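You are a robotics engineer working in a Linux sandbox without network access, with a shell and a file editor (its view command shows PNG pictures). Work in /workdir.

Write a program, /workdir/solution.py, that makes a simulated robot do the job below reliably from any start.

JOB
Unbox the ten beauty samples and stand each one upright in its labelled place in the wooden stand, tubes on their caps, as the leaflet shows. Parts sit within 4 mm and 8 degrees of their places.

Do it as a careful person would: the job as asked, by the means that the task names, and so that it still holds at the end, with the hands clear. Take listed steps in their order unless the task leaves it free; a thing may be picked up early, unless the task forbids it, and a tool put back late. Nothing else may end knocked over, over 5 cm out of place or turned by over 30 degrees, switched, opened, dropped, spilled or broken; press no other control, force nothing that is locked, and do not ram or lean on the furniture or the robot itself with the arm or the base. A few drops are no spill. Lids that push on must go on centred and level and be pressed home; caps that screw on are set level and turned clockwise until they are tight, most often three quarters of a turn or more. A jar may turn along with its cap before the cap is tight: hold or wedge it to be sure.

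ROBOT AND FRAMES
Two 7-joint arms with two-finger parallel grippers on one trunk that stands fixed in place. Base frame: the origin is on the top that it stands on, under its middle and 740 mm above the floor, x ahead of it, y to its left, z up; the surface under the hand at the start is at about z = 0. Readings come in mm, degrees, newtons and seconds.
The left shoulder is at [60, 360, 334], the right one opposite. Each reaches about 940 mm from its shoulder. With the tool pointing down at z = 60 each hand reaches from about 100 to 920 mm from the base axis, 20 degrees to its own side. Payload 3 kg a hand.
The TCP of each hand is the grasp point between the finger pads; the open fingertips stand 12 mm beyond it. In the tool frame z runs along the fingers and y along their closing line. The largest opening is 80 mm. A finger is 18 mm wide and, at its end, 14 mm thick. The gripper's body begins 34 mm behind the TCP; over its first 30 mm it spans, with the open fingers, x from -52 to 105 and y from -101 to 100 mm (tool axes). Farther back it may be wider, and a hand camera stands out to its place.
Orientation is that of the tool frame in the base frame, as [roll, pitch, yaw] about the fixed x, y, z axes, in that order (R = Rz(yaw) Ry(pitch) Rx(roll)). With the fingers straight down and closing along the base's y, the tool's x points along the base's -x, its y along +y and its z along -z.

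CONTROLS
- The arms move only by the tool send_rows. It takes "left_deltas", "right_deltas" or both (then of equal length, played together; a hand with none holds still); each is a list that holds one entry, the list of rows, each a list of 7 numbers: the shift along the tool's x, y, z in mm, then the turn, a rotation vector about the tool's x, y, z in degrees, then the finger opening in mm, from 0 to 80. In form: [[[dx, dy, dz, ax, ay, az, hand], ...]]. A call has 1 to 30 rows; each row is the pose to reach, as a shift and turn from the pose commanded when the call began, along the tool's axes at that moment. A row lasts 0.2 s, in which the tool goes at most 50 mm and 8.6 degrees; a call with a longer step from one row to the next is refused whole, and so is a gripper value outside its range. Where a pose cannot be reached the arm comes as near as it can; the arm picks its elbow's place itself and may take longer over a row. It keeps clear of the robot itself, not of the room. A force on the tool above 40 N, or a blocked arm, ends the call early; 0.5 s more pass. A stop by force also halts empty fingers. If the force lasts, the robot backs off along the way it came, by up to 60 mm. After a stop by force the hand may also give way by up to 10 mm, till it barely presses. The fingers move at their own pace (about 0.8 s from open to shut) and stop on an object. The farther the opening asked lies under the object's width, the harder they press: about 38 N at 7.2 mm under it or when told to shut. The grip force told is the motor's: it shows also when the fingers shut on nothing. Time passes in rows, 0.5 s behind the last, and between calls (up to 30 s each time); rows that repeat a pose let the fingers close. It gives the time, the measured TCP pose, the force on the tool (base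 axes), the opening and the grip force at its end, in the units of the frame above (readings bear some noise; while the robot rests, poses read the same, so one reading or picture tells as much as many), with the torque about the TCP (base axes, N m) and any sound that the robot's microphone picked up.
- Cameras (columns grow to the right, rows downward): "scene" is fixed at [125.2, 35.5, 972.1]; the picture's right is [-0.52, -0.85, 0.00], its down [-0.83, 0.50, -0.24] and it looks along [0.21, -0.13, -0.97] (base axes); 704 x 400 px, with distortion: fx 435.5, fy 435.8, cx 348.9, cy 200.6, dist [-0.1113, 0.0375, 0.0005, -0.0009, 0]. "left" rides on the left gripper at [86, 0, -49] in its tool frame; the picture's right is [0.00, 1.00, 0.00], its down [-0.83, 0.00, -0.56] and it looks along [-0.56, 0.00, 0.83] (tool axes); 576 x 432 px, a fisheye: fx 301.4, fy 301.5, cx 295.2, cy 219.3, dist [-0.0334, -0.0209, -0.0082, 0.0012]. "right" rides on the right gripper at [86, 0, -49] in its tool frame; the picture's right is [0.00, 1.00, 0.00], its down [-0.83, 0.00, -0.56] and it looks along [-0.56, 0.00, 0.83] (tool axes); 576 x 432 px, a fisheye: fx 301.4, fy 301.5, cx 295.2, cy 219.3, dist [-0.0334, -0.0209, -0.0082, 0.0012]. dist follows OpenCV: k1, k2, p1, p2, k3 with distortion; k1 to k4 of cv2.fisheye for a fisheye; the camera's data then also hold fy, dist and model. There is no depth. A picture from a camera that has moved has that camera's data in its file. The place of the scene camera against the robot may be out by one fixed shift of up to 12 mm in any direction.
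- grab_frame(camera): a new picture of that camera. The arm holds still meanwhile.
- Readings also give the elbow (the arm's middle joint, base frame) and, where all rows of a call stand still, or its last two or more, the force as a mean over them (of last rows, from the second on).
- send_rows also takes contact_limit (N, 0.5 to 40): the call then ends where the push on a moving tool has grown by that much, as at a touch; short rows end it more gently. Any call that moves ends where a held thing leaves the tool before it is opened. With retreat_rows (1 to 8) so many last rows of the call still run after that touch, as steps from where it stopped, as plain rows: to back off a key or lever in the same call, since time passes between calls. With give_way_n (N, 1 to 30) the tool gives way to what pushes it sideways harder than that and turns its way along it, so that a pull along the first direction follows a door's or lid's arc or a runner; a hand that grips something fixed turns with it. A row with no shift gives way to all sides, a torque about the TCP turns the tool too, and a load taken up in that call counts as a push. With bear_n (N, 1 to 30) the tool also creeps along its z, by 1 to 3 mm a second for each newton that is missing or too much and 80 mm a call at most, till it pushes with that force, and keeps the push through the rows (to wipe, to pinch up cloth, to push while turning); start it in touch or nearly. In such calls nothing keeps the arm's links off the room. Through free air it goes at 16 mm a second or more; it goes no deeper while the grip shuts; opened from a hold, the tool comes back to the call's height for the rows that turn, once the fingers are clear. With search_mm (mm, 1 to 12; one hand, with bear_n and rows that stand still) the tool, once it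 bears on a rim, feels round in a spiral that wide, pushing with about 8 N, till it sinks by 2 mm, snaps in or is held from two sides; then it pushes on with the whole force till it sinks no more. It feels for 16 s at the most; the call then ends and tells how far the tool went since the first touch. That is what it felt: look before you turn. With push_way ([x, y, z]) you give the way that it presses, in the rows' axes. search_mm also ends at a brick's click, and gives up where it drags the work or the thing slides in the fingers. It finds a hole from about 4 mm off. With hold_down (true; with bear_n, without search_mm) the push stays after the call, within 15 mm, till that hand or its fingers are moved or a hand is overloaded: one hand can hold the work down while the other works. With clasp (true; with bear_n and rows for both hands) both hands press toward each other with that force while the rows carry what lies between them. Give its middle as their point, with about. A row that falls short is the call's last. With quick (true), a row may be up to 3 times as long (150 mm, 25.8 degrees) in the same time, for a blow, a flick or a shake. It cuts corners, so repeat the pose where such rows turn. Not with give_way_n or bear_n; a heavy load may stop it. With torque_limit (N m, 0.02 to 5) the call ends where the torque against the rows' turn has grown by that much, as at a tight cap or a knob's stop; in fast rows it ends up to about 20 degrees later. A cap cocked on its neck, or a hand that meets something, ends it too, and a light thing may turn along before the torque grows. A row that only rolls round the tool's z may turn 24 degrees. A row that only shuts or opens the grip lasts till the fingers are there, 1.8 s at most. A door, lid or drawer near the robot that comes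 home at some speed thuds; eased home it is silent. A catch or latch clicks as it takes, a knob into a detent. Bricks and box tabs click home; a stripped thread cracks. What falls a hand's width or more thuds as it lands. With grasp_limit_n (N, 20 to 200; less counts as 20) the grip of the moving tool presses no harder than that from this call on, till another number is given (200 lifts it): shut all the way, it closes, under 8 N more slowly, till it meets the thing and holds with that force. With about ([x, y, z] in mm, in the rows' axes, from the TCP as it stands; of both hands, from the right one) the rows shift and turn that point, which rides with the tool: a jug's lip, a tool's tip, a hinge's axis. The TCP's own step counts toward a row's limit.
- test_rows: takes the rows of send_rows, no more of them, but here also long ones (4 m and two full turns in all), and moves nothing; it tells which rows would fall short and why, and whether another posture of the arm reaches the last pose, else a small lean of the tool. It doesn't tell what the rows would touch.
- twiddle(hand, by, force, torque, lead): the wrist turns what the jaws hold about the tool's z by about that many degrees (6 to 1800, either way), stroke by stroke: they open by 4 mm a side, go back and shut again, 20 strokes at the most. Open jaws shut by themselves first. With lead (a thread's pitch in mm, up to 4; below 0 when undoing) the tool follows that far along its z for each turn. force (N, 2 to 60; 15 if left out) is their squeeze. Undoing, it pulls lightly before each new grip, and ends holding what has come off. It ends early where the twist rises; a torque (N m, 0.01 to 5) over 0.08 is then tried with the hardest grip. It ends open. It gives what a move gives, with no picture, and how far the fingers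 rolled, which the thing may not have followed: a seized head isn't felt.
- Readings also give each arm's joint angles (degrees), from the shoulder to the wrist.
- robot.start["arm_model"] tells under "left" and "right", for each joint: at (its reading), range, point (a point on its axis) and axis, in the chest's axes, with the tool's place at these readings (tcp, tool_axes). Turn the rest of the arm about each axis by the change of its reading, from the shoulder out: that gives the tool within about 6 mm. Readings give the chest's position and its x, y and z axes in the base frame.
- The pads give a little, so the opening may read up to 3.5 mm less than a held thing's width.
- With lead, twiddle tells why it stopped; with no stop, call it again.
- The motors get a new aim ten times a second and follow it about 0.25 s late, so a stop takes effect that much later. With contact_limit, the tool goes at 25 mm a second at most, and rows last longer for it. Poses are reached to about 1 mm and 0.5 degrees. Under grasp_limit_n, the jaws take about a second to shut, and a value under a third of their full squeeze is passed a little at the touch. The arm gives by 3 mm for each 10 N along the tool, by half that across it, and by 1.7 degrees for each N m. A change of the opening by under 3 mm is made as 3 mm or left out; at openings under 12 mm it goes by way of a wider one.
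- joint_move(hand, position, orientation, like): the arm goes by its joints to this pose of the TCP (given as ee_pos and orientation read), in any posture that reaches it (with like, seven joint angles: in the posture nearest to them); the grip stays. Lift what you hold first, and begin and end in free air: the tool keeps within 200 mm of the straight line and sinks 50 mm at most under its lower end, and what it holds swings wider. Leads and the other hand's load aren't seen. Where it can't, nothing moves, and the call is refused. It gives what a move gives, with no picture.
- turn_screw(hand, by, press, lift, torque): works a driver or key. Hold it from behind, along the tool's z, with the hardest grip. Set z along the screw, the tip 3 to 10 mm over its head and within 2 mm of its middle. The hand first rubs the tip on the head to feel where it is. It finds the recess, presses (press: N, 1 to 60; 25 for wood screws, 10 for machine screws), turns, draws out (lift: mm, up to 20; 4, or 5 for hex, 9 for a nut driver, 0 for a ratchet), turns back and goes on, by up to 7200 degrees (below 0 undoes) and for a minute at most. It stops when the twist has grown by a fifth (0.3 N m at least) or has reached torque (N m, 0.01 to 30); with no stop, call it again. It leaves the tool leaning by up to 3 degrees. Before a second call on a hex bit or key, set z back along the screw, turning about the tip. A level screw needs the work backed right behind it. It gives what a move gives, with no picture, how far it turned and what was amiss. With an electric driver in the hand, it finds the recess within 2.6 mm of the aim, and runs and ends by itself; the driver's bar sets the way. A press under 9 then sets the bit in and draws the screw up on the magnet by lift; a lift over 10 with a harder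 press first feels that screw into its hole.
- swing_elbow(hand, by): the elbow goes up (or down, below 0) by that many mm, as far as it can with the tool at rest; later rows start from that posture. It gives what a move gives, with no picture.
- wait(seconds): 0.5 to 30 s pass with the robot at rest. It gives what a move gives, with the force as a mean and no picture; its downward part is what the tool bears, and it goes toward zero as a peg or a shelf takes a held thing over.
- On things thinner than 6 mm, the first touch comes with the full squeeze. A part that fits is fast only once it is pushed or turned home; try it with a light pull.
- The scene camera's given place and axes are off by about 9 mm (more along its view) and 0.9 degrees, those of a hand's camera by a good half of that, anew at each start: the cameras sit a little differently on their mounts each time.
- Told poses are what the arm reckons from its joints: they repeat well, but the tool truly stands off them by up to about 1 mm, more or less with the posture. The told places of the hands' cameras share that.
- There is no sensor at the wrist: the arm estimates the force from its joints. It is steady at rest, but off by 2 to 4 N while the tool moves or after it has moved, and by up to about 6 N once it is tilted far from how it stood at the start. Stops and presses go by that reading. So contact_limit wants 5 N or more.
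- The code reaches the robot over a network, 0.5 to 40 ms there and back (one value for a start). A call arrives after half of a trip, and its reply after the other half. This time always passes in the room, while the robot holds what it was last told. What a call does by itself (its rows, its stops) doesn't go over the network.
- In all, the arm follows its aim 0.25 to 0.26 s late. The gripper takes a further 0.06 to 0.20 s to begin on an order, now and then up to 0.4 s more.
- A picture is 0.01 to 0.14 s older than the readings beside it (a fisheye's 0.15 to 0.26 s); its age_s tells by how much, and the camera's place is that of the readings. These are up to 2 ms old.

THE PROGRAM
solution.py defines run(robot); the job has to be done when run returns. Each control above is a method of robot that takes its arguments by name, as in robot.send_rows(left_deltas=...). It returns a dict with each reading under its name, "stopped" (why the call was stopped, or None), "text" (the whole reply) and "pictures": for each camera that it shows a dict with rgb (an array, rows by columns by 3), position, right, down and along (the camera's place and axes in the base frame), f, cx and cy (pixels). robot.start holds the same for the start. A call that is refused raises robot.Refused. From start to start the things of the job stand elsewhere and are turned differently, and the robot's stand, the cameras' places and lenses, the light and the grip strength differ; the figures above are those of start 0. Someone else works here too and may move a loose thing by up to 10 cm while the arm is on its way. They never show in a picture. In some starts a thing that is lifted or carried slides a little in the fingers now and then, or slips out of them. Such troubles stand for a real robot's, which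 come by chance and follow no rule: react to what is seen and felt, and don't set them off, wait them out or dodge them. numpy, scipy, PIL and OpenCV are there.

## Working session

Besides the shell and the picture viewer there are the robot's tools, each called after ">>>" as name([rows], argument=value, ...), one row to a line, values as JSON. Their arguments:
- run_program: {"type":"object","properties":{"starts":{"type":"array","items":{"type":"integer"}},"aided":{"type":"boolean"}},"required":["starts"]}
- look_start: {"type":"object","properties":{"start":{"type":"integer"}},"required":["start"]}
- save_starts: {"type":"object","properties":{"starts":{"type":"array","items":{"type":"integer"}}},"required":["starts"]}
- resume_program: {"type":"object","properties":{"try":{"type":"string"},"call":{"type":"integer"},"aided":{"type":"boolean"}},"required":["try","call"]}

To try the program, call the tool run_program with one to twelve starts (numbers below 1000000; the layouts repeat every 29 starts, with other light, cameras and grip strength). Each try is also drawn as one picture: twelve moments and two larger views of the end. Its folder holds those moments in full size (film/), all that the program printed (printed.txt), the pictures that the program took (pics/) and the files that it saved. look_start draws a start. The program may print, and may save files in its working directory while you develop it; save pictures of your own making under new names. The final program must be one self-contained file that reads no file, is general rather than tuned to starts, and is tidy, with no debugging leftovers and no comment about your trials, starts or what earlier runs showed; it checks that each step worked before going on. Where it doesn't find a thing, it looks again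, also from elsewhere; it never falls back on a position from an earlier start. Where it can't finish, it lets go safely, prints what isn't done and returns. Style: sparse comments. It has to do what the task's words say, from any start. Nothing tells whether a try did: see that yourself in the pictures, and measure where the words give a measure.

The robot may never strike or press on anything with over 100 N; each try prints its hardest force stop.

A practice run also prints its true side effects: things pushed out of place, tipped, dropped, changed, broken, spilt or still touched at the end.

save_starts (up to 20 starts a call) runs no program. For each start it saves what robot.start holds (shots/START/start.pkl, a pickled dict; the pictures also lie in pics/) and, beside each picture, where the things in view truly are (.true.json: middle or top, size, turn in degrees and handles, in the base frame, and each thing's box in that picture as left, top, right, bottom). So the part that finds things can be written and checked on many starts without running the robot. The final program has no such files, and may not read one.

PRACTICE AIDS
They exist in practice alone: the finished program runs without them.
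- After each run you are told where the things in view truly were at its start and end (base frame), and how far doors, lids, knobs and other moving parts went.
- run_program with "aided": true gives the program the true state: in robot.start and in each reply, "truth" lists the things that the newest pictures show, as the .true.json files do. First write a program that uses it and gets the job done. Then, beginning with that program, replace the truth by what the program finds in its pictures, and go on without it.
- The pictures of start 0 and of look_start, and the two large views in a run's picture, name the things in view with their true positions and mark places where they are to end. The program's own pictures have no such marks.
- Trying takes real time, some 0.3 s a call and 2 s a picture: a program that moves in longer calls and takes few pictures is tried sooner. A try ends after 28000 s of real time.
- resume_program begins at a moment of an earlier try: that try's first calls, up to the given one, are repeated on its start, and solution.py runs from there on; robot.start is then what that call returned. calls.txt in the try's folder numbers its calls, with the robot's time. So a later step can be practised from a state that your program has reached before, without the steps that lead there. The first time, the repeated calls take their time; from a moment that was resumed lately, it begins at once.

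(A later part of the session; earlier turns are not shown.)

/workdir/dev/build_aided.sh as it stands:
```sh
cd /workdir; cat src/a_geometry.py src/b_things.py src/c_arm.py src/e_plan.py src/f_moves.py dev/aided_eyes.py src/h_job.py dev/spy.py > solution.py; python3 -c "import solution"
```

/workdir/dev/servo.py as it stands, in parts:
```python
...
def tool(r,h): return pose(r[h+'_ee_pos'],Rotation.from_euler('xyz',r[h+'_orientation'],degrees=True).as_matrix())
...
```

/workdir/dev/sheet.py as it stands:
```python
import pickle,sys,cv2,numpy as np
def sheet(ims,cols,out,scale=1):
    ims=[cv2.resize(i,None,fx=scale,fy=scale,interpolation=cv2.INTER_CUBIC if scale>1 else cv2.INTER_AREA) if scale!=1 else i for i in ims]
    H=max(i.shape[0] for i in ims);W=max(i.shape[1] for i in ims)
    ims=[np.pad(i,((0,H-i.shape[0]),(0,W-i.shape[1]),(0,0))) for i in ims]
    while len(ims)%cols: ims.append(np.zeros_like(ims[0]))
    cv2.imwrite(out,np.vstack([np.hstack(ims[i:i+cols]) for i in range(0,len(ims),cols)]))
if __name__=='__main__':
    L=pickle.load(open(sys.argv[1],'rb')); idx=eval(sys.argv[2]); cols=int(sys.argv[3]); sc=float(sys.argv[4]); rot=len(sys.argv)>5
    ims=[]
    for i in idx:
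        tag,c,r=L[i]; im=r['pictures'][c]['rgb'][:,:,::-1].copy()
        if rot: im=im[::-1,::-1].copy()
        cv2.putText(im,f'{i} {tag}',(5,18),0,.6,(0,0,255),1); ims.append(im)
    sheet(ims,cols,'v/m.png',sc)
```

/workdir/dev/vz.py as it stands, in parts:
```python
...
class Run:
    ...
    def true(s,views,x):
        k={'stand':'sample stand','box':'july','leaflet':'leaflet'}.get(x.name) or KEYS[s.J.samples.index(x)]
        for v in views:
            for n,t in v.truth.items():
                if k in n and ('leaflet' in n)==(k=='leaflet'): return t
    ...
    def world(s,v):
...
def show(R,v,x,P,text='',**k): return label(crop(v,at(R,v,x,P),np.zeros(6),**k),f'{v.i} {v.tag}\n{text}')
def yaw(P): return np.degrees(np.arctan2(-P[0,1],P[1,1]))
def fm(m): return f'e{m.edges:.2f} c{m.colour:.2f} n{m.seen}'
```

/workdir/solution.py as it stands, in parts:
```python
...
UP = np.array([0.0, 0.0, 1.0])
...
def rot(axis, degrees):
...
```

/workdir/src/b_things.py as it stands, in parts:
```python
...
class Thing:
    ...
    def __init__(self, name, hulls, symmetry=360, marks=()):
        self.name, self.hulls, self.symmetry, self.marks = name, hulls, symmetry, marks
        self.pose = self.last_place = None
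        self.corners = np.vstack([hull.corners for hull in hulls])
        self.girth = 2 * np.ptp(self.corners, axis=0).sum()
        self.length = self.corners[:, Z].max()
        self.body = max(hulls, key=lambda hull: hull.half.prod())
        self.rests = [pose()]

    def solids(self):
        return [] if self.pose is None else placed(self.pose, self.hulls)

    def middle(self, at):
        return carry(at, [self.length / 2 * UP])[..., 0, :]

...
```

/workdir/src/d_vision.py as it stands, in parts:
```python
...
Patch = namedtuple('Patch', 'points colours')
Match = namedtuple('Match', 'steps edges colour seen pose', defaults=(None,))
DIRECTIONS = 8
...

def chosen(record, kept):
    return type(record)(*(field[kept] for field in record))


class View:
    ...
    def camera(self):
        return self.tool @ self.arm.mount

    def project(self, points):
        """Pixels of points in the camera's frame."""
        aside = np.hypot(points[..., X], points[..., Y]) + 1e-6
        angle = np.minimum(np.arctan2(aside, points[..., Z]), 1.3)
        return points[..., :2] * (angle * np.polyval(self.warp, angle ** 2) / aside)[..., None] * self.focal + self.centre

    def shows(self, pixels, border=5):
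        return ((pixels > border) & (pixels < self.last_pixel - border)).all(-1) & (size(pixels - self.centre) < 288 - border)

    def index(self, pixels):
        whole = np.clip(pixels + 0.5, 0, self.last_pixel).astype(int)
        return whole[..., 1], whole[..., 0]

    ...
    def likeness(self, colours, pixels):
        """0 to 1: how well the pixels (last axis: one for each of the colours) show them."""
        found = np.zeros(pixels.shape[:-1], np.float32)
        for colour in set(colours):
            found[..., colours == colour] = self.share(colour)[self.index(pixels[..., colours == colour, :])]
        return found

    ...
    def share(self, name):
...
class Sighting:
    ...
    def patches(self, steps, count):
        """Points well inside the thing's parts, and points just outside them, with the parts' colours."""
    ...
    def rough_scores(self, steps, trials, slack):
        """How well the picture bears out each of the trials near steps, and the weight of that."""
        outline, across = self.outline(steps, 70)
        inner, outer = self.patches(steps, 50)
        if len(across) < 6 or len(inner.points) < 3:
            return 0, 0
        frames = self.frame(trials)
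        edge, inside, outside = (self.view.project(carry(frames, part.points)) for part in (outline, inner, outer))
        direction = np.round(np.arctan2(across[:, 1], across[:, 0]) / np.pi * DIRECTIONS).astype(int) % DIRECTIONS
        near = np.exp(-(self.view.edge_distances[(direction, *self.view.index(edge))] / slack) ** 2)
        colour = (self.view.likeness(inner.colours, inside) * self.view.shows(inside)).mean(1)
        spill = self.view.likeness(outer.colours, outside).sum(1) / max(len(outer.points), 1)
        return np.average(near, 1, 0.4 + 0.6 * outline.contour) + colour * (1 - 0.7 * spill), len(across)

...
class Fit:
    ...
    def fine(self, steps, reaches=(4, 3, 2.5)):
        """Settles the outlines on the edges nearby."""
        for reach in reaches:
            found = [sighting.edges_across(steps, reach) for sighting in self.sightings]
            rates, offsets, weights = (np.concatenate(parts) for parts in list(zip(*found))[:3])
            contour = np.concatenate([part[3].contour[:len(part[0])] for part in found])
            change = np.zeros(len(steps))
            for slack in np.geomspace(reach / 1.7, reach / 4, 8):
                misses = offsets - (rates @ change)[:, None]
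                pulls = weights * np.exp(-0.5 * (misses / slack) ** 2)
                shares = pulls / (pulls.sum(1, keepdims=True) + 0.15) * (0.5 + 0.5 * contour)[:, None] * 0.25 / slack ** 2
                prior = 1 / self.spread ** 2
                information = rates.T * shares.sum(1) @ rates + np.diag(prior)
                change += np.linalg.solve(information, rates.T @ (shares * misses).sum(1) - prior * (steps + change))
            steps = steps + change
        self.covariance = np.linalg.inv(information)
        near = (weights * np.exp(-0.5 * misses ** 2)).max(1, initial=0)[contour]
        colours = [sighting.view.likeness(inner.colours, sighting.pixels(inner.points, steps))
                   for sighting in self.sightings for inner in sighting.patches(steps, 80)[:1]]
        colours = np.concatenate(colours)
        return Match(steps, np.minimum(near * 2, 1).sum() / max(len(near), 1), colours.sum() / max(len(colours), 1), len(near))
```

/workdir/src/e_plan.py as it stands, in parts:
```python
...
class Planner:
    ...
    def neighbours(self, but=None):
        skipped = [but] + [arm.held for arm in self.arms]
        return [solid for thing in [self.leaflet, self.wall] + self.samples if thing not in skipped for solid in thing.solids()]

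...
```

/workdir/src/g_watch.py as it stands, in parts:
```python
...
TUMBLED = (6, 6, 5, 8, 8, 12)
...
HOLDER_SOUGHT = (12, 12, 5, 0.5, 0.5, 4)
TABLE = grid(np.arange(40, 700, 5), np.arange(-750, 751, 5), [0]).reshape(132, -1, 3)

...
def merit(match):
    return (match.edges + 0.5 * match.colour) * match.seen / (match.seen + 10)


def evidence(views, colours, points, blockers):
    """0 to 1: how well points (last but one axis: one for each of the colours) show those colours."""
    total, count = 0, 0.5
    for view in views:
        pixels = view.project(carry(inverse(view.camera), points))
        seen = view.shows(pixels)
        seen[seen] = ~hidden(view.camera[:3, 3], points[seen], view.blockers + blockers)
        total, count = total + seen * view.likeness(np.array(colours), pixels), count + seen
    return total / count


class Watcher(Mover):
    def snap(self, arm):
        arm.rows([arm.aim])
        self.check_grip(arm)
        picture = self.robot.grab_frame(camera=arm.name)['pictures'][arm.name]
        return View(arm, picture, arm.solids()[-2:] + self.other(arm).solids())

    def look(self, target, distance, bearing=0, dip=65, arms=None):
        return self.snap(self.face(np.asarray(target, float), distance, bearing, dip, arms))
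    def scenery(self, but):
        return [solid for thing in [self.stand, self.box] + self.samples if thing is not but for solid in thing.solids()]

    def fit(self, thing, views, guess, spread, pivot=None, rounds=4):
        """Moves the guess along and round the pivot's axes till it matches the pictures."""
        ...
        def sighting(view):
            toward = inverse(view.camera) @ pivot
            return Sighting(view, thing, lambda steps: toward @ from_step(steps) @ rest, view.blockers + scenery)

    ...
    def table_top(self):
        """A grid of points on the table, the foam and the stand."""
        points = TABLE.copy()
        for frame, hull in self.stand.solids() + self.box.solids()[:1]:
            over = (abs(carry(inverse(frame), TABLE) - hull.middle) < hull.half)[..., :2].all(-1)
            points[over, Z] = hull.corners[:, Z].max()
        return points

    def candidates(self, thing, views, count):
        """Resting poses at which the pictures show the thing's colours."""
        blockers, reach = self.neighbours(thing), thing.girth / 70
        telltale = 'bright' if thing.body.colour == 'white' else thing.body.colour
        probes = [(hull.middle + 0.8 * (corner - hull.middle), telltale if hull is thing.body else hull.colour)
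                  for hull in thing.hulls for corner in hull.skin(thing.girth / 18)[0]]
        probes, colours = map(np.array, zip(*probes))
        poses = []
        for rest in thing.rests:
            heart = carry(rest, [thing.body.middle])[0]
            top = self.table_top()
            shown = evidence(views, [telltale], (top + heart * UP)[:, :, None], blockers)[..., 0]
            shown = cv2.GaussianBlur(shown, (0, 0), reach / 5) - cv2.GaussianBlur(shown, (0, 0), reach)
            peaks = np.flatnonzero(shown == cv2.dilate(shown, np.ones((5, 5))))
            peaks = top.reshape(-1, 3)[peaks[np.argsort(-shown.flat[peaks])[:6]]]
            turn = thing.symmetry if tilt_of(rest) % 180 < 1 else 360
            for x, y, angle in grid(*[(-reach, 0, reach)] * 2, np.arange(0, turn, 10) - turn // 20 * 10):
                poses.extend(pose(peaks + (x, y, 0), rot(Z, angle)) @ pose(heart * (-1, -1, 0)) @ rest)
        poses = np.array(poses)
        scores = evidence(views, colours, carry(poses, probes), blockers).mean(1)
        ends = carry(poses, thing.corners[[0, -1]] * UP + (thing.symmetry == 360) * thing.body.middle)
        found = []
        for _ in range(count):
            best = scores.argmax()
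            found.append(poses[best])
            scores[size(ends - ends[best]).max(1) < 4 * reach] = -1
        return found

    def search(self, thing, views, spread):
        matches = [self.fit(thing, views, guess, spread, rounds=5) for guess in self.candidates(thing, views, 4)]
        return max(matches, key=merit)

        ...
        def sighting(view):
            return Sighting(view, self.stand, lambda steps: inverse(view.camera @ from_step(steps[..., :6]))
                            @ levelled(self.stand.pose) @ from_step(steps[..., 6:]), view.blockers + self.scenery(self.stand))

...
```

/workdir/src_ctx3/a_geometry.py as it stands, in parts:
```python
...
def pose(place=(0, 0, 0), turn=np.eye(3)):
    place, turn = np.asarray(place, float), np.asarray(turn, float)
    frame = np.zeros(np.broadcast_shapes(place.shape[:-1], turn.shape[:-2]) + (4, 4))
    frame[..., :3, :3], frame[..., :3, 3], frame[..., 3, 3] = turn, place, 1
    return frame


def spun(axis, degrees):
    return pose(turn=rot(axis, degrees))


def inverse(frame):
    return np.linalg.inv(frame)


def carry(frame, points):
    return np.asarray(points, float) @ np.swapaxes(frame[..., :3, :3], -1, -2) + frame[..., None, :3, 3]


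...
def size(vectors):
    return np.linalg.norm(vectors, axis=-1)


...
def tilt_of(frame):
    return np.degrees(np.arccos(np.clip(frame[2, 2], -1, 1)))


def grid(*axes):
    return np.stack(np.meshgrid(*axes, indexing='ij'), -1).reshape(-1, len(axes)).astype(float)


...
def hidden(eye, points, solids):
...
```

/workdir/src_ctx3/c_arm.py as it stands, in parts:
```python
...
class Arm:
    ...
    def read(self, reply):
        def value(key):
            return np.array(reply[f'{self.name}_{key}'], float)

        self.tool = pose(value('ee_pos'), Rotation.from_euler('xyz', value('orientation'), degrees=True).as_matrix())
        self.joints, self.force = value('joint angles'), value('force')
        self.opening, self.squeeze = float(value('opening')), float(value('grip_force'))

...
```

```bash
cd /workdir; python3 - <<'E'
p='src/g_watch.py'; s=open(p).read()
old=s[s.index('def evidence('):s.index('class Watcher')]
s=s.replace(old,'''def evidence(views, colour, points, blockers):
    """0 to 1: how well the pictures show that colour at the points."""
    total, count = 0, 0.5
    for view in views:
        pixels = view.project(carry(inverse(view.camera), points))
        seen = view.shows(pixels)
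        seen[seen] = ~hidden(view.camera[:3, 3], points[seen], view.blockers + blockers)
        total, count = total + seen * view.share(colour)[view.index(pixels)], count + seen
    return np.float32(total / count)


def footprint(corners):
    """A filter for maps of the table that answers to a patch of this shape."""
    half = int(abs(corners[:, :2]).max() / CELL) + 4
    inner = np.zeros((2 * half + 1,) * 2, np.float32)
    cv2.fillConvexPoly(inner, cv2.convexHull(np.int32(corners[:, 1::-1] / CELL + half + 0.5)), 1)
    around = cv2.dilate(inner, np.ones((7, 7))) - inner
    return inner / inner.sum() - 0.8 * around / around.sum()


''')
old=s[s.index('    def candidates('):s.index('    def search(')]
s=s.replace(old,'''    def candidates(self, thing, views, count):
        """Resting poses at which the pictures show the thing's colours."""
        top, blockers = self.table_top(), self.neighbours(thing)
        parts = {colour: np.vstack([hull.corners for hull in thing.hulls if hull.colour == colour])
                 for colour in {hull.colour for hull in thing.hulls} - {'white', 'rose'}} or {'bright': thing.corners}
        options = []
        for rest in thing.rests:
            maps = {colour: evidence(views, colour, top + carry(rest, corners).mean(0) * UP, blockers)
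                    for colour, corners in parts.items()}
            turn = thing.symmetry if tilt_of(rest) % 180 < 1 else 360
            for angle in np.arange(0, turn, 10) - turn // 20 * 10:
                turned = spun(Z, angle) @ pose(thing.middle(rest) * (-1, -1, 0)) @ rest
                score = sum(cv2.filter2D(maps[colour], -1, footprint(carry(turned, parts[colour]))) for colour in parts)
                peaks = (score == cv2.dilate(score, np.ones((9, 9)))) & (score > max(0.7 * score.max(), 0.02))
                options += zip(score[peaks], pose(top[peaks]) @ turned)
        found = []
        for _, at in sorted(options, key=lambda option: -option[0]):
            if all(size(carry(at, thing.corners) - carry(other, thing.corners)).max() > thing.girth / 10 for other in found):
                found.append(at)
            if len(found) == count:
                break
        return found

''')
s=s.replace('''TABLE = grid(np.arange(40, 700, 5), np.arange(-750, 751, 5), [0]).reshape(132, -1, 3)''','''CELL = 5
TABLE = np.stack(np.meshgrid(np.arange(40.0, 700, CELL), np.arange(-750.0, 751, CELL), 0, indexing='ij'), -1)[:, :, 0]''')
s=s.replace("return max(matches, key=merit)","return max(matches, key=merit, default=Match(None, 0, 0, 0))")
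s=s.replace("self.candidates(thing, views, 4)","self.candidates(thing, views, 6)")
open(p,'w').write(s)
p='src/b_things.py'; s=open(p).read()
s=s.replace("        self.body = max(hulls, key=lambda hull: hull.half.prod())\n","")
open(p,'w').write(s)
E
dev/py dev/t3.py "RUNS[1:4]"
```

```text
012_start15
   stand e0.78 c0.82 n2355 [-8.95  0.96  9.19] yaw 0.3/0.0 tilt 0.1/0 2.0
   box e0.59 c0.57 n1687 [-6.78  3.58  4.31] yaw 0.1/0.0 tilt 0.3/0 1.6
   cal left [-0.03 -0.04  0.1   0.   -0.    0.  ] [-0.71 -0.29 -1.15] yaw 0.1/0.0 tilt 0.1/0 1.0
   cal right [-0.01  0.14  0.3   0.04  0.01  0.  ] [-0.46  0.47 -1.43] yaw 0.1/0.0 tilt 0.1/0 1.2
   box e0.66 c0.58 n3683 [-0.7   0.17 -0.04] yaw 0.1/0.0 tilt 0.1/0
   leaflet [  0.01 119.03   0.01   0.     0.    -0.  ] 3.8
   large sachet e0.92 c0.64 n644 [-0.87 -0.23 -0.05] yaw -0.1/0.0 tilt 0.8/0 0.5
   small sachet e0.93 c0.68 n871 [-0.73 -0.    0.3 ] yaw 0.2/0.0 tilt 0.5/0 0.6
   shampoo can e0.87 c0.84 n958 [-0.75 -0.06 -1.45] yaw 1.3/0.0 tilt 0.1/0 0.6
   mask tube e0.96 c0.78 n1123 [-1.17 -0.25  0.79] yaw 0.0/0.0 tilt 97.9/99 0.6
   hand cream e0.93 c0.82 n1803 [-0.26  0.18  0.35] yaw 0.2/0.0 tilt 98.8/99 0.7
   nail polish e0.90 c0.48 n847 [-0.43  0.18 -0.11] yaw -0.7/0.0 tilt 0.9/0 0.7
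   scent vial e0.85 c0.59 n426 [-0.68 -0.09  0.25] yaw 0.1/0.0 tilt 0.1/0 0.6
   lipstick e0.28 c0.00 n735 [ 28.05 124.21   2.24] yaw -0.0/165.0 tilt 3.6/0 0.8
   lip balm e0.96 c0.76 n314 [-1.   -0.36 -0.52] yaw 0.2/0.0 tilt 1.1/0 0.6
   serum carton e0.96 c0.78 n1277 [-0.07 -0.1   0.85] yaw 0.0/0.0 tilt 90.1/90 0.5
   SEARCH lipstick e0.93 c0.67 n1346 [ 0.01  0.48 -0.17] yaw -14.0/165.0 tilt 0.6/0 4.7
012_start27
   stand e0.83 c0.91 n3019 [ 1.15 -0.48 -1.68] yaw 0.1/0.0 tilt 0.7/0 2.1
   box e0.68 c0.61 n1638 [ 0.46 -1.17 -1.1 ] yaw -0.1/0.0 tilt 0.7/0 1.8
   cal left [ 0.01  0.    0.05  0.   -0.    0.  ] [-0.81  0.46  0.88] yaw 0.1/0.0 tilt 0.1/0 1.0
   cal right [ 0.01  0.02 -0.12 -0.    0.   -0.  ] [-0.1  0.1 -1.2] yaw 0.1/0.0 tilt 0.0/0 1.1
   box e0.68 c0.61 n3817 [-0.11  0.1   0.44] yaw 0.0/0.0 tilt 0.2/0
   leaflet [ -1.31 -33.35  -0.67   0.     0.    -0.  ] 3.8
   large sachet e0.94 c0.60 n648 [-0.51 -0.03  0.74] yaw 0.3/0.0 tilt 0.7/0 0.5
   small sachet e0.96 c0.76 n848 [-0.68  0.38  2.13] yaw -0.0/0.0 tilt 0.6/0 0.5
   shampoo can e0.86 c0.83 n935 [-0.21  0.18 -0.31] yaw 0.9/0.0 tilt 0.3/0 0.7
   mask tube e0.92 c0.82 n1064 [-0.73 -0.02  1.36] yaw -0.0/0.0 tilt 97.8/99 0.5
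   hand cream e0.92 c0.85 n1729 [0.04 0.1  0.83] yaw -0.0/0.0 tilt 98.7/99 0.7
   nail polish e0.86 c0.57 n934 [-0.26  0.21  1.04] yaw -1.1/0.0 tilt 0.5/0 0.7
   scent vial e0.23 c0.01 n397 [-14.08 -85.6   28.54] yaw 0.1/91.0 tilt 0.9/90 0.5
   lipstick e0.90 c0.62 n778 [-0.3   0.15  0.6 ] yaw 0.3/0.0 tilt 0.3/0 0.8
   lip balm e0.96 c0.81 n288 [-0.42 -0.16 -0.08] yaw 0.5/0.0 tilt 0.8/0 0.5
   serum carton e0.87 c0.77 n1091 [0.48 0.04 0.64] yaw -0.0/0.0 tilt 89.4/90 0.4
   SEARCH scent vial e0.97 c0.79 n438 [ 0.11 -0.24  0.8 ] yaw 90.5/91.0 tilt 91.8/90 4.8
012_start20
   stand e0.95 c0.88 n3074 [-4.53  1.52  5.92] yaw -0.1/0.0 tilt 0.3/0 2.1
   box e0.71 c0.61 n1633 [-5.17  5.43  5.53] yaw -12.2/-12.0 tilt 0.4/0 1.8
   cal left [-0.01 -0.14  0.21 -0.01  0.   -0.  ] [-0.1   0.68  1.26] yaw 0.1/0.0 tilt 0.1/0 1.0
   cal right [-0.01 -0.14  0.21 -0.01  0.    0.  ] [-1.19 -0.33  0.61] yaw 0.1/0.0 tilt 0.0/0 1.1
   box e0.69 c0.60 n3802 [-1.33  0.75  1.22] yaw -11.9/-12.0 tilt 0.4/0
   leaflet [ -0.27 -25.54  -0.14  -0.45  -0.     0.89] 3.8
   large sachet e0.90 c0.67 n585 [-1.02  0.21  0.77] yaw -11.2/-12.0 tilt 0.6/0 0.5
   small sachet e0.92 c0.76 n935 [-1.29 -0.3   2.84] yaw -11.3/-12.0 tilt 0.7/0 0.5
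   shampoo can e0.83 c0.80 n972 [-0.49  0.37  1.92] yaw -11.9/-12.0 tilt 0.5/0 0.7
   mask tube e0.89 c0.81 n1203 [-2.05  0.6   1.16] yaw -12.0/-12.0 tilt 98.1/99 0.6
   hand cream e0.91 c0.85 n1530 [-1.09 -0.05  1.18] yaw -11.8/-12.0 tilt 98.3/99 0.6
   nail polish e0.37 c0.32 n994 [33.07 58.15  5.43] yaw -12.8/-23.0 tilt 0.9/0 0.8
   scent vial e0.26 c0.02 n410 [ 14.51 -59.13   5.17] yaw -12.0/-52.0 tilt 0.9/0 0.5
   lipstick e0.90 c0.62 n759 [-1.27  0.08  1.04] yaw -11.6/-12.0 tilt 0.2/0 0.8
   lip balm e0.92 c0.80 n268 [-0.4  -0.11 -0.06] yaw -12.7/-12.0 tilt 0.6/0 0.6
   serum carton e0.91 c0.80 n1053 [-1.67  0.46  1.28] yaw -12.1/-12.0 tilt 90.0/90 0.4
   SEARCH nail polish e0.89 c0.65 n1598 [-0.77  0.16  1.46] yaw -22.2/-23.0 tilt 1.0/0 4.8
   SEARCH scent vial e0.67 c0.77 n652 [-100.79 -628.18  -11.93] yaw 97.9/-52.0 tilt 56.0/0 5.2
```

```bash
cd /workdir; python3 - <<'E'
p='src/g_watch.py'; s=open(p).read()
s=s.replace("top, blockers = self.table_top(), self.neighbours(thing)","top, blockers = self.table_top(), self.scenery(thing) + self.leaflet.solids()")
s=s.replace("return (match.edges + 0.5 * match.colour) *","return (match.edges + 0.5 * match.colour * (1 - match.spill)) *")
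s=s.replace("default=Match(None, 0, 0, 0)","default=Match(None, 0, 0, 0, 0)")
open(p,'w').write(s)
p='src/d_vision.py'; s=open(p).read()
s=s.replace("'steps edges colour seen pose'","'steps edges colour spill seen pose'")
old=s[s.index("        colours = [sighting.view.likeness(inner"):]
s=s.replace(old,'''        likeness = [[sighting.view.likeness(patch.colours, sighting.pixels(patch.points, steps))
                     for patch in sighting.patches(steps, 80)] for sighting in self.sightings]
        colour, spill = (mean(np.concatenate(part)) for part in zip(*likeness))
        return Match(steps, mean(np.minimum(near * 2, 1)), colour, spill, len(near))
''')
s=s.replace("spill = self.view.likeness(outer.colours, outside).sum(1) / max(len(outer.points), 1)","spill = mean(self.view.likeness(outer.colours, outside))")
s=s.replace('''def chosen(record''','''def mean(values):
    return values.sum(-1) / max(values.shape[-1], 1)


def chosen(record''')
open(p,'w').write(s)
E
sed -i "s/def fm(m): return f'e{m.edges:.2f} c{m.colour:.2f} n{m.seen}'/def fm(m): return f'e{m.edges:.2f} c{m.colour:.2f} s{m.spill:.2f} n{m.seen}'/" dev/vz.py
cat > dev/t4.py <<'E'
from vz import *
R=Run(sys.argv[1]); J=R.J; V=[R.view(i) for i in eval(sys.argv[2])]; R.world(R.view(12)); x=J.samples[int(sys.argv[3])]; t=R.true(V,x); print(t['centre'],t['yaw'],t['tilt'])
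tr=R.true([R.view(2)],J.leaflet); J.leaflet.pose=pose(tr['centre'][:2]+[0],rot(2,tr['yaw']+90))@pose((-96.5,0,0),rot(1,27))
x.pose=None
for g in J.candidates(x,V,6):
    m=J.fit(x,V,g,TUMBLED,rounds=5); print(x.middle(g),round(tilt_of(g)),'->',x.middle(m.pose),round(tilt_of(m.pose)),fm(m),round(merit(m),2))
top=J.table_top(); ims=[evidence(V,c,top+h*UP,J.scenery(x)+J.leaflet.solids()) for c,h in eval(sys.argv[4])]
cv2.imwrite('v/t1.png',cv2.resize(np.vstack([i[::-1,::-1] for i in ims])*255,None,fx=3,fy=3))
E
dev/py dev/t4.py 012_start20 "range(12)" 6 "[('yellow',22),('gold',54),('yellow',8)]"
```

```text
[390.0, 326.0, 32.0] -142.0 0
[ 295.   -280.     36.65] 90 -> [ 288.67 -296.84   22.61] 122 e0.59 c0.39 s0.19 n735 0.74
[ 295.   -280.     36.65] 90 -> [ 288.93 -301.26   21.98] 56 e0.71 c0.74 s0.48 n873 0.89
[295.   -60.    36.65] 90 -> [288.7  -68.03  26.34] 89 e0.69 c0.51 s0.43 n1396 0.83
[415.   -60.    54.65] 90 -> [414.43 -51.79  53.3 ] 109 e0.47 c0.44 s0.25 n1140 0.63
[395.   -40.    54.65] 90 -> [395.92 -27.7   44.8 ] 94 e0.58 c0.40 s0.24 n805 0.73
[415.   -55.    54.65] 90 -> [412.59 -51.9   54.34] 71 e0.46 c0.54 s0.46 n1112 0.6[ WARN:0@7.902] global loadsave.cpp:1063 imwrite_ Unsupported depth image for selected encoder is fallbacked to CV_8U.
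```

View /workdir/v/t1.png

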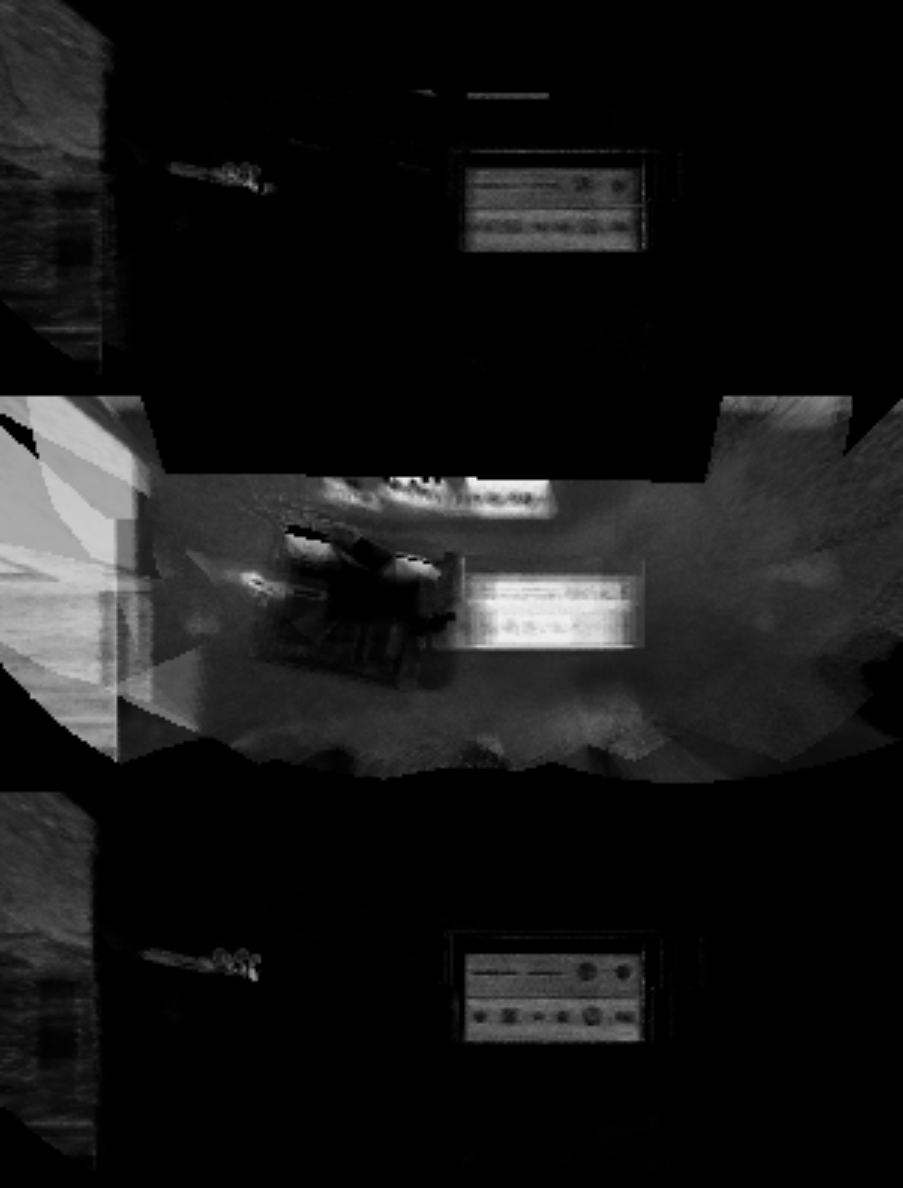

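```bash
cd /workdir; python3 - <<'E'
p='src/g_watch.py'; s=open(p).read()
old=s[s.index("        parts = {colour"):s.index("        found = []\n        for _, at")]
s=s.replace(old,'''        colour = next((hull.colour for hull in thing.hulls if hull.colour not in ('white', 'gold')), 'bright')
        corners = np.vstack([hull.corners for hull in thing.hulls if colour in (hull.colour, 'bright')])
        options = []
        for rest in thing.rests:
            shown = evidence(views, colour, top + carry(rest, corners).mean(0) * UP, blockers)
            turn = thing.symmetry if tilt_of(rest) % 180 < 1 else 360
            for angle in np.arange(0, turn, 10) - turn // 20 * 10:
                turned = spun(Z, angle) @ pose(thing.middle(rest) * (-1, -1, 0)) @ rest
                score = cv2.filter2D(shown, -1, footprint(carry(turned, corners)))
                peaks = (score == cv2.dilate(score, np.ones((9, 9)))) & (score > max(0.5 * score.max(), 0.02))
                options += zip(score[peaks], pose(top[peaks]) @ turned)
''')
s=s.replace("""        total, count = total + seen * view.share(colour)[view.index(pixels)], count + seen
""","""        share = view.share(colour) * (1 - view.share('wood') * (colour != 'wood'))
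        total, count = total + seen * share[view.index(pixels)], count + seen
""")
open(p,'w').write(s)
E
dev/py dev/t4.py 012_start20 "range(12)" 6 "[('yellow',22),('bright',34),('cream',50)]"; dev/py dev/t4.py 012_start20 "range(12)" 9 "[('yellow',22),('bright',34),('cream',50)]" 2>/dev/null; dev/py dev/t3.py "RUNS[:1]+RUNS[3:4]+RUNS[6:]"
```

```text
[390.0, 326.0, 32.0] -142.0 0
[385. 325.  32.] 180 -> [389.22 326.68  32.  ] 180 e0.78 c0.44 s0.05 n433 0.97
[390. 335.  32.] 0 -> [389.36 326.85  33.  ] 1 e0.78 c0.54 s0.28 n464 0.95
[405. 370.  32.] 0 -> [399.08 352.26  26.62] 14 e0.41 c0.39 s0.26 n530 0.55
[395.   335.     8.65] 90 -> [407.26 327.5    8.78] 45 e0.62 c0.49 s0.27 n285 0.77
[415.   335.     8.65] 90 -> [416.42 327.25  -1.56] 106 e0.62 c0.27 s0.10 n215 0.71
[395.   340.     8.65] 90 -> [398.66 341.7   17.7 ] 73 e0.46 c0.25 s0.24 n447 0.54
[295.0, 187.0, 34.0] -102.0 90
[295. 190.  40.] 90 -> [292.52 182.8   41.56] 91 e0.70 c0.78 s0.34 n1070 0.95
[295. 190.  40.] 90 -> [292.53 182.77  41.66] 89 e0.71 c0.78 s0.35 n1049 0.95
[295. 190.  34.] 90 -> [293.33 187.46  35.47] 90 e0.91 c0.80 s0.34 n1053 1.16
[295. 190.  34.] 90 -> [293.32 187.45  35.47] 90 e0.91 c0.83 s0.33 n1032 1.17
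[295. 195.  34.] 90 -> [293.32 187.46  35.47] 90 e0.91 c0.80 s0.34 n1053 1.16
[295. 195.  34.] 90 -> [293.32 187.45  35.48] 90 e0.91 c0.83 s0.34 n1031 1.17
012_start28
   stand e0.66 c0.87 s0.14 n3151 [ 4.48 -0.6  -1.99] yaw 0.2/0.0 tilt 0.3/0 2.0
   box e0.54 c0.62 s0.07 n1469 [-15.82  -1.91   7.09] yaw -0.3/0.0 tilt 1.2/0 1.8
   cal left [ 0.01 -0.11  0.4   0.01 -0.   -0.  ] [-0.55 -0.19  0.59] yaw 0.1/0.0 tilt 0.1/0 1.1
   cal right [ 0.03 -0.01 -0.01 -0.   -0.   -0.  ] [-1.24  0.92  0.15] yaw 0.1/0.0 tilt 0.1/0 1.1
   box e0.68 c0.61 s0.03 n3726 [-1.6   0.13  1.07] yaw 0.1/0.0 tilt 0.3/0
   leaflet [ -1.24 -45.47  -0.63   0.    -0.    -0.  ] 3.7
   large sachet e0.90 c0.55 s0.24 n712 [-1.46 -0.51  0.76] yaw -0.2/0.0 tilt 1.1/0 0.5
   small sachet e0.94 c0.74 s0.07 n799 [-0.81  0.27  2.33] yaw 0.1/0.0 tilt 0.6/0 0.5
   shampoo can e0.85 c0.83 s0.33 n929 [-1.15  0.26  0.64] yaw -2.0/0.0 tilt 0.4/0 0.6
   mask tube e0.91 c0.83 s0.05 n1229 [-1.25 -0.18  2.12] yaw 0.2/0.0 tilt 98.8/99 0.6
   hand cream e0.91 c0.82 s0.12 n1581 [-0.76  0.21  1.75] yaw 0.2/0.0 tilt 98.6/99 0.7
   nail polish e0.31 c0.34 s0.37 n922 [54.02 67.39  5.2 ] yaw 0.1/5.0 tilt 1.0/0 0.7
   scent vial e0.80 c0.60 s0.09 n458 [-1.03 -0.09  1.42] yaw -1.2/0.0 tilt 0.9/0 0.5
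   lipstick e0.24 c0.00 s0.00 n784 [-23.42 129.     4.74] yaw -0.7/132.0 tilt 0.3/0 0.7
   lip balm e0.94 c0.81 s0.20 n339 [-1.02 -0.42  0.77] yaw -0.2/0.0 tilt 1.0/0 0.6
   serum carton e0.94 c0.71 s0.33 n1071 [-1.45 -0.28  1.97] yaw 0.1/0.0 tilt 90.4/90 0.4
   SEARCH nail polish e0.87 c0.57 s0.16 n1524 [-1.22  0.55  1.08] yaw 6.1/5.0 tilt 0.2/0 4.3
   SEARCH lipstick e0.87 c0.65 s0.11 n1254 [-0.67  0.28  1.93] yaw -47.2/132.0 tilt 0.6/0 4.8
012_start20
   stand e0.95 c0.88 s0.01 n3074 [-4.53  1.52  5.92] yaw -0.1/0.0 tilt 0.3/0 2.1
   box e0.71 c0.61 s0.02 n1633 [-5.17  5.43  5.53] yaw -12.2/-12.0 tilt 0.4/0 1.9
   cal left [-0.01 -0.14  0.21 -0.01  0.   -0.  ] [-0.1   0.68  1.26] yaw 0.1/0.0 tilt 0.1/0 1.0
   cal right [-0.01 -0.14  0.21 -0.01  0.    0.  ] [-1.19 -0.33  0.61] yaw 0.1/0.0 tilt 0.0/0 1.0
   box e0.69 c0.60 s0.02 n3802 [-1.33  0.75  1.22] yaw -11.9/-12.0 tilt 0.4/0
   leaflet [ -0.27 -25.54  -0.14  -0.45  -0.     0.89] 3.7
   large sachet e0.90 c0.67 s0.23 n585 [-1.02  0.21  0.77] yaw -11.2/-12.0 tilt 0.6/0 0.5
   small sachet e0.92 c0.76 s0.08 n935 [-1.29 -0.3   2.84] yaw -11.3/-12.0 tilt 0.7/0 0.6
   shampoo can e0.83 c0.80 s0.36 n972 [-0.49  0.37  1.92] yaw -11.9/-12.0 tilt 0.5/0 0.7
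   mask tube e0.89 c0.81 s0.07 n1203 [-2.05  0.6   1.16] yaw -12.0/-12.0 tilt 98.1/99 0.6
   hand cream e0.91 c0.85 s0.10 n1530 [-1.09 -0.05  1.18] yaw -11.8/-12.0 tilt 98.3/99 0.7
   nail polish e0.37 c0.32 s0.29 n994 [33.07 58.15  5.43] yaw -12.8/-23.0 tilt 0.9/0 0.7
   scent vial e0.26 c0.02 s0.02 n410 [ 14.51 -59.13   5.17] yaw -12.0/-52.0 tilt 0.9/0 0.5
   lipstick e0.90 c0.62 s0.03 n759 [-1.27  0.08  1.04] yaw -11.6/-12.0 tilt 0.2/0 0.8
   lip balm e0.92 c0.80 s0.25 n268 [-0.4  -0.11 -0.06] yaw -12.7/-12.0 tilt 0.6/0 0.6
   serum carton e0.91 c0.80 s0.33 n1053 [-1.67  0.46  1.28] yaw -12.1/-12.0 tilt 90.0/90 0.4
   SEARCH nail polish e0.89 c0.65 s0.18 n1598 [-0.77  0.16  1.46] yaw -22.2/-23.0 tilt 1.0/0 4.3
   SEARCH scent vial e0.78 c0.48 s0.05 n426 [-0.94  0.74 -0.36] yaw -1.6/-52.0 tilt 179.9/0 3.8
010_start2
   stand e0.82 c0.90 s0.01 n2959 [-0.99 -1.32  0.9 ] yaw 0.1/0.0 tilt 0.1/0 2.0
   box e0.64 c0.59 s0.03 n1710 [-1.1  -1.97  2.29] yaw 0.1/0.0 tilt 0.2/0 1.9
   cal left [ 0.01  0.14 -0.13  0.01 -0.   -0.  ] [ 0.49  0.85 -0.14] yaw 0.1/0.0 tilt 0.0/0 1.0
   cal right [ 0.    0.01  0.05  0.    0.   -0.  ] [-0.72 -0.23 -0.98] yaw 0.0/0.0 tilt 0.1/0 1.0
   box e0.72 c0.60 s0.03 n3797 [-0.46  0.45  0.35] yaw 0.1/0.0 tilt 0.2/0
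   leaflet [-0.06 18.61 -0.03 -0.45  0.    0.89] 3.8
   large sachet e0.97 c0.69 s0.24 n558 [-0.31  0.56  0.6 ] yaw -0.0/0.0 tilt 0.5/0 0.5
   small sachet e0.95 c0.78 s0.10 n820 [-0.29  0.67  1.82] yaw 0.2/0.0 tilt 0.4/0 0.5
   shampoo can e0.88 c0.80 s0.32 n935 [-0.27  0.64 -0.54] yaw 1.7/0.0 tilt 0.2/0 0.7
   mask tube e0.95 c0.84 s0.07 n1053 [-1.06  0.33  1.42] yaw -0.0/0.0 tilt 97.9/99 0.5
   hand cream e0.94 c0.84 s0.10 n1740 [0.02 0.42 0.49] yaw 0.2/0.0 tilt 98.5/99 0.7
   nail polish e0.88 c0.57 s0.31 n880 [-0.08  0.59  0.6 ] yaw -0.2/0.0 tilt 0.7/0 0.7
   scent vial e0.82 c0.66 s0.07 n398 [-0.36  0.48  0.8 ] yaw -0.4/0.0 tilt 0.3/0 0.5
   lipstick e0.94 c0.59 s0.01 n778 [-0.34  0.69  0.49] yaw 0.3/0.0 tilt 0.5/0 0.8
   lip balm e0.95 c0.83 s0.18 n296 [-0.53  0.28 -0.06] yaw 0.9/0.0 tilt 0.7/0 0.6
   serum carton e0.92 c0.72 s0.25 n1172 [0.08 0.46 0.75] yaw 0.1/0.0 tilt 89.7/90 0.5[ WARN:0@6.249] global loadsave.cpp:1063 imwrite_ Unsupported depth image for selected encoder is fallbacked to CV_8U.
```

```bash
cd /workdir; cat > dev/t5.py <<'E'
from vz import *
ims=[]
for name,k,sel in (('012_start27',6,None),('012_start20',6,None),('012_start28',7,None),('012_start28',5,None),('012_start28',9,None)):
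    R=Run(name); x=R.J.samples[k]
    idx=[1,3,10,11]+[i for i,(t,c,r) in enumerate(R.L) if x.name in t]
    for i in idx[:9]:
        v=R.view(i); R.world(R.view(12) if i<12 else v)
        if x.pose is None: continue
        if 'meet' in v.tag or 'give' in v.tag:
            g=R.view(i-('meet' in v.tag)); x.pose=g.tool@inverse(g.extra['hold'])
        ims.append(show(R,v,x,x.pose,H=260,W=210,over=False))
    while len(ims)%9: ims.append(np.zeros_like(ims[0]))
sheet(ims,9,'v/t1.png')
E
dev/py dev/t5.py
```

```text
(no output)
```

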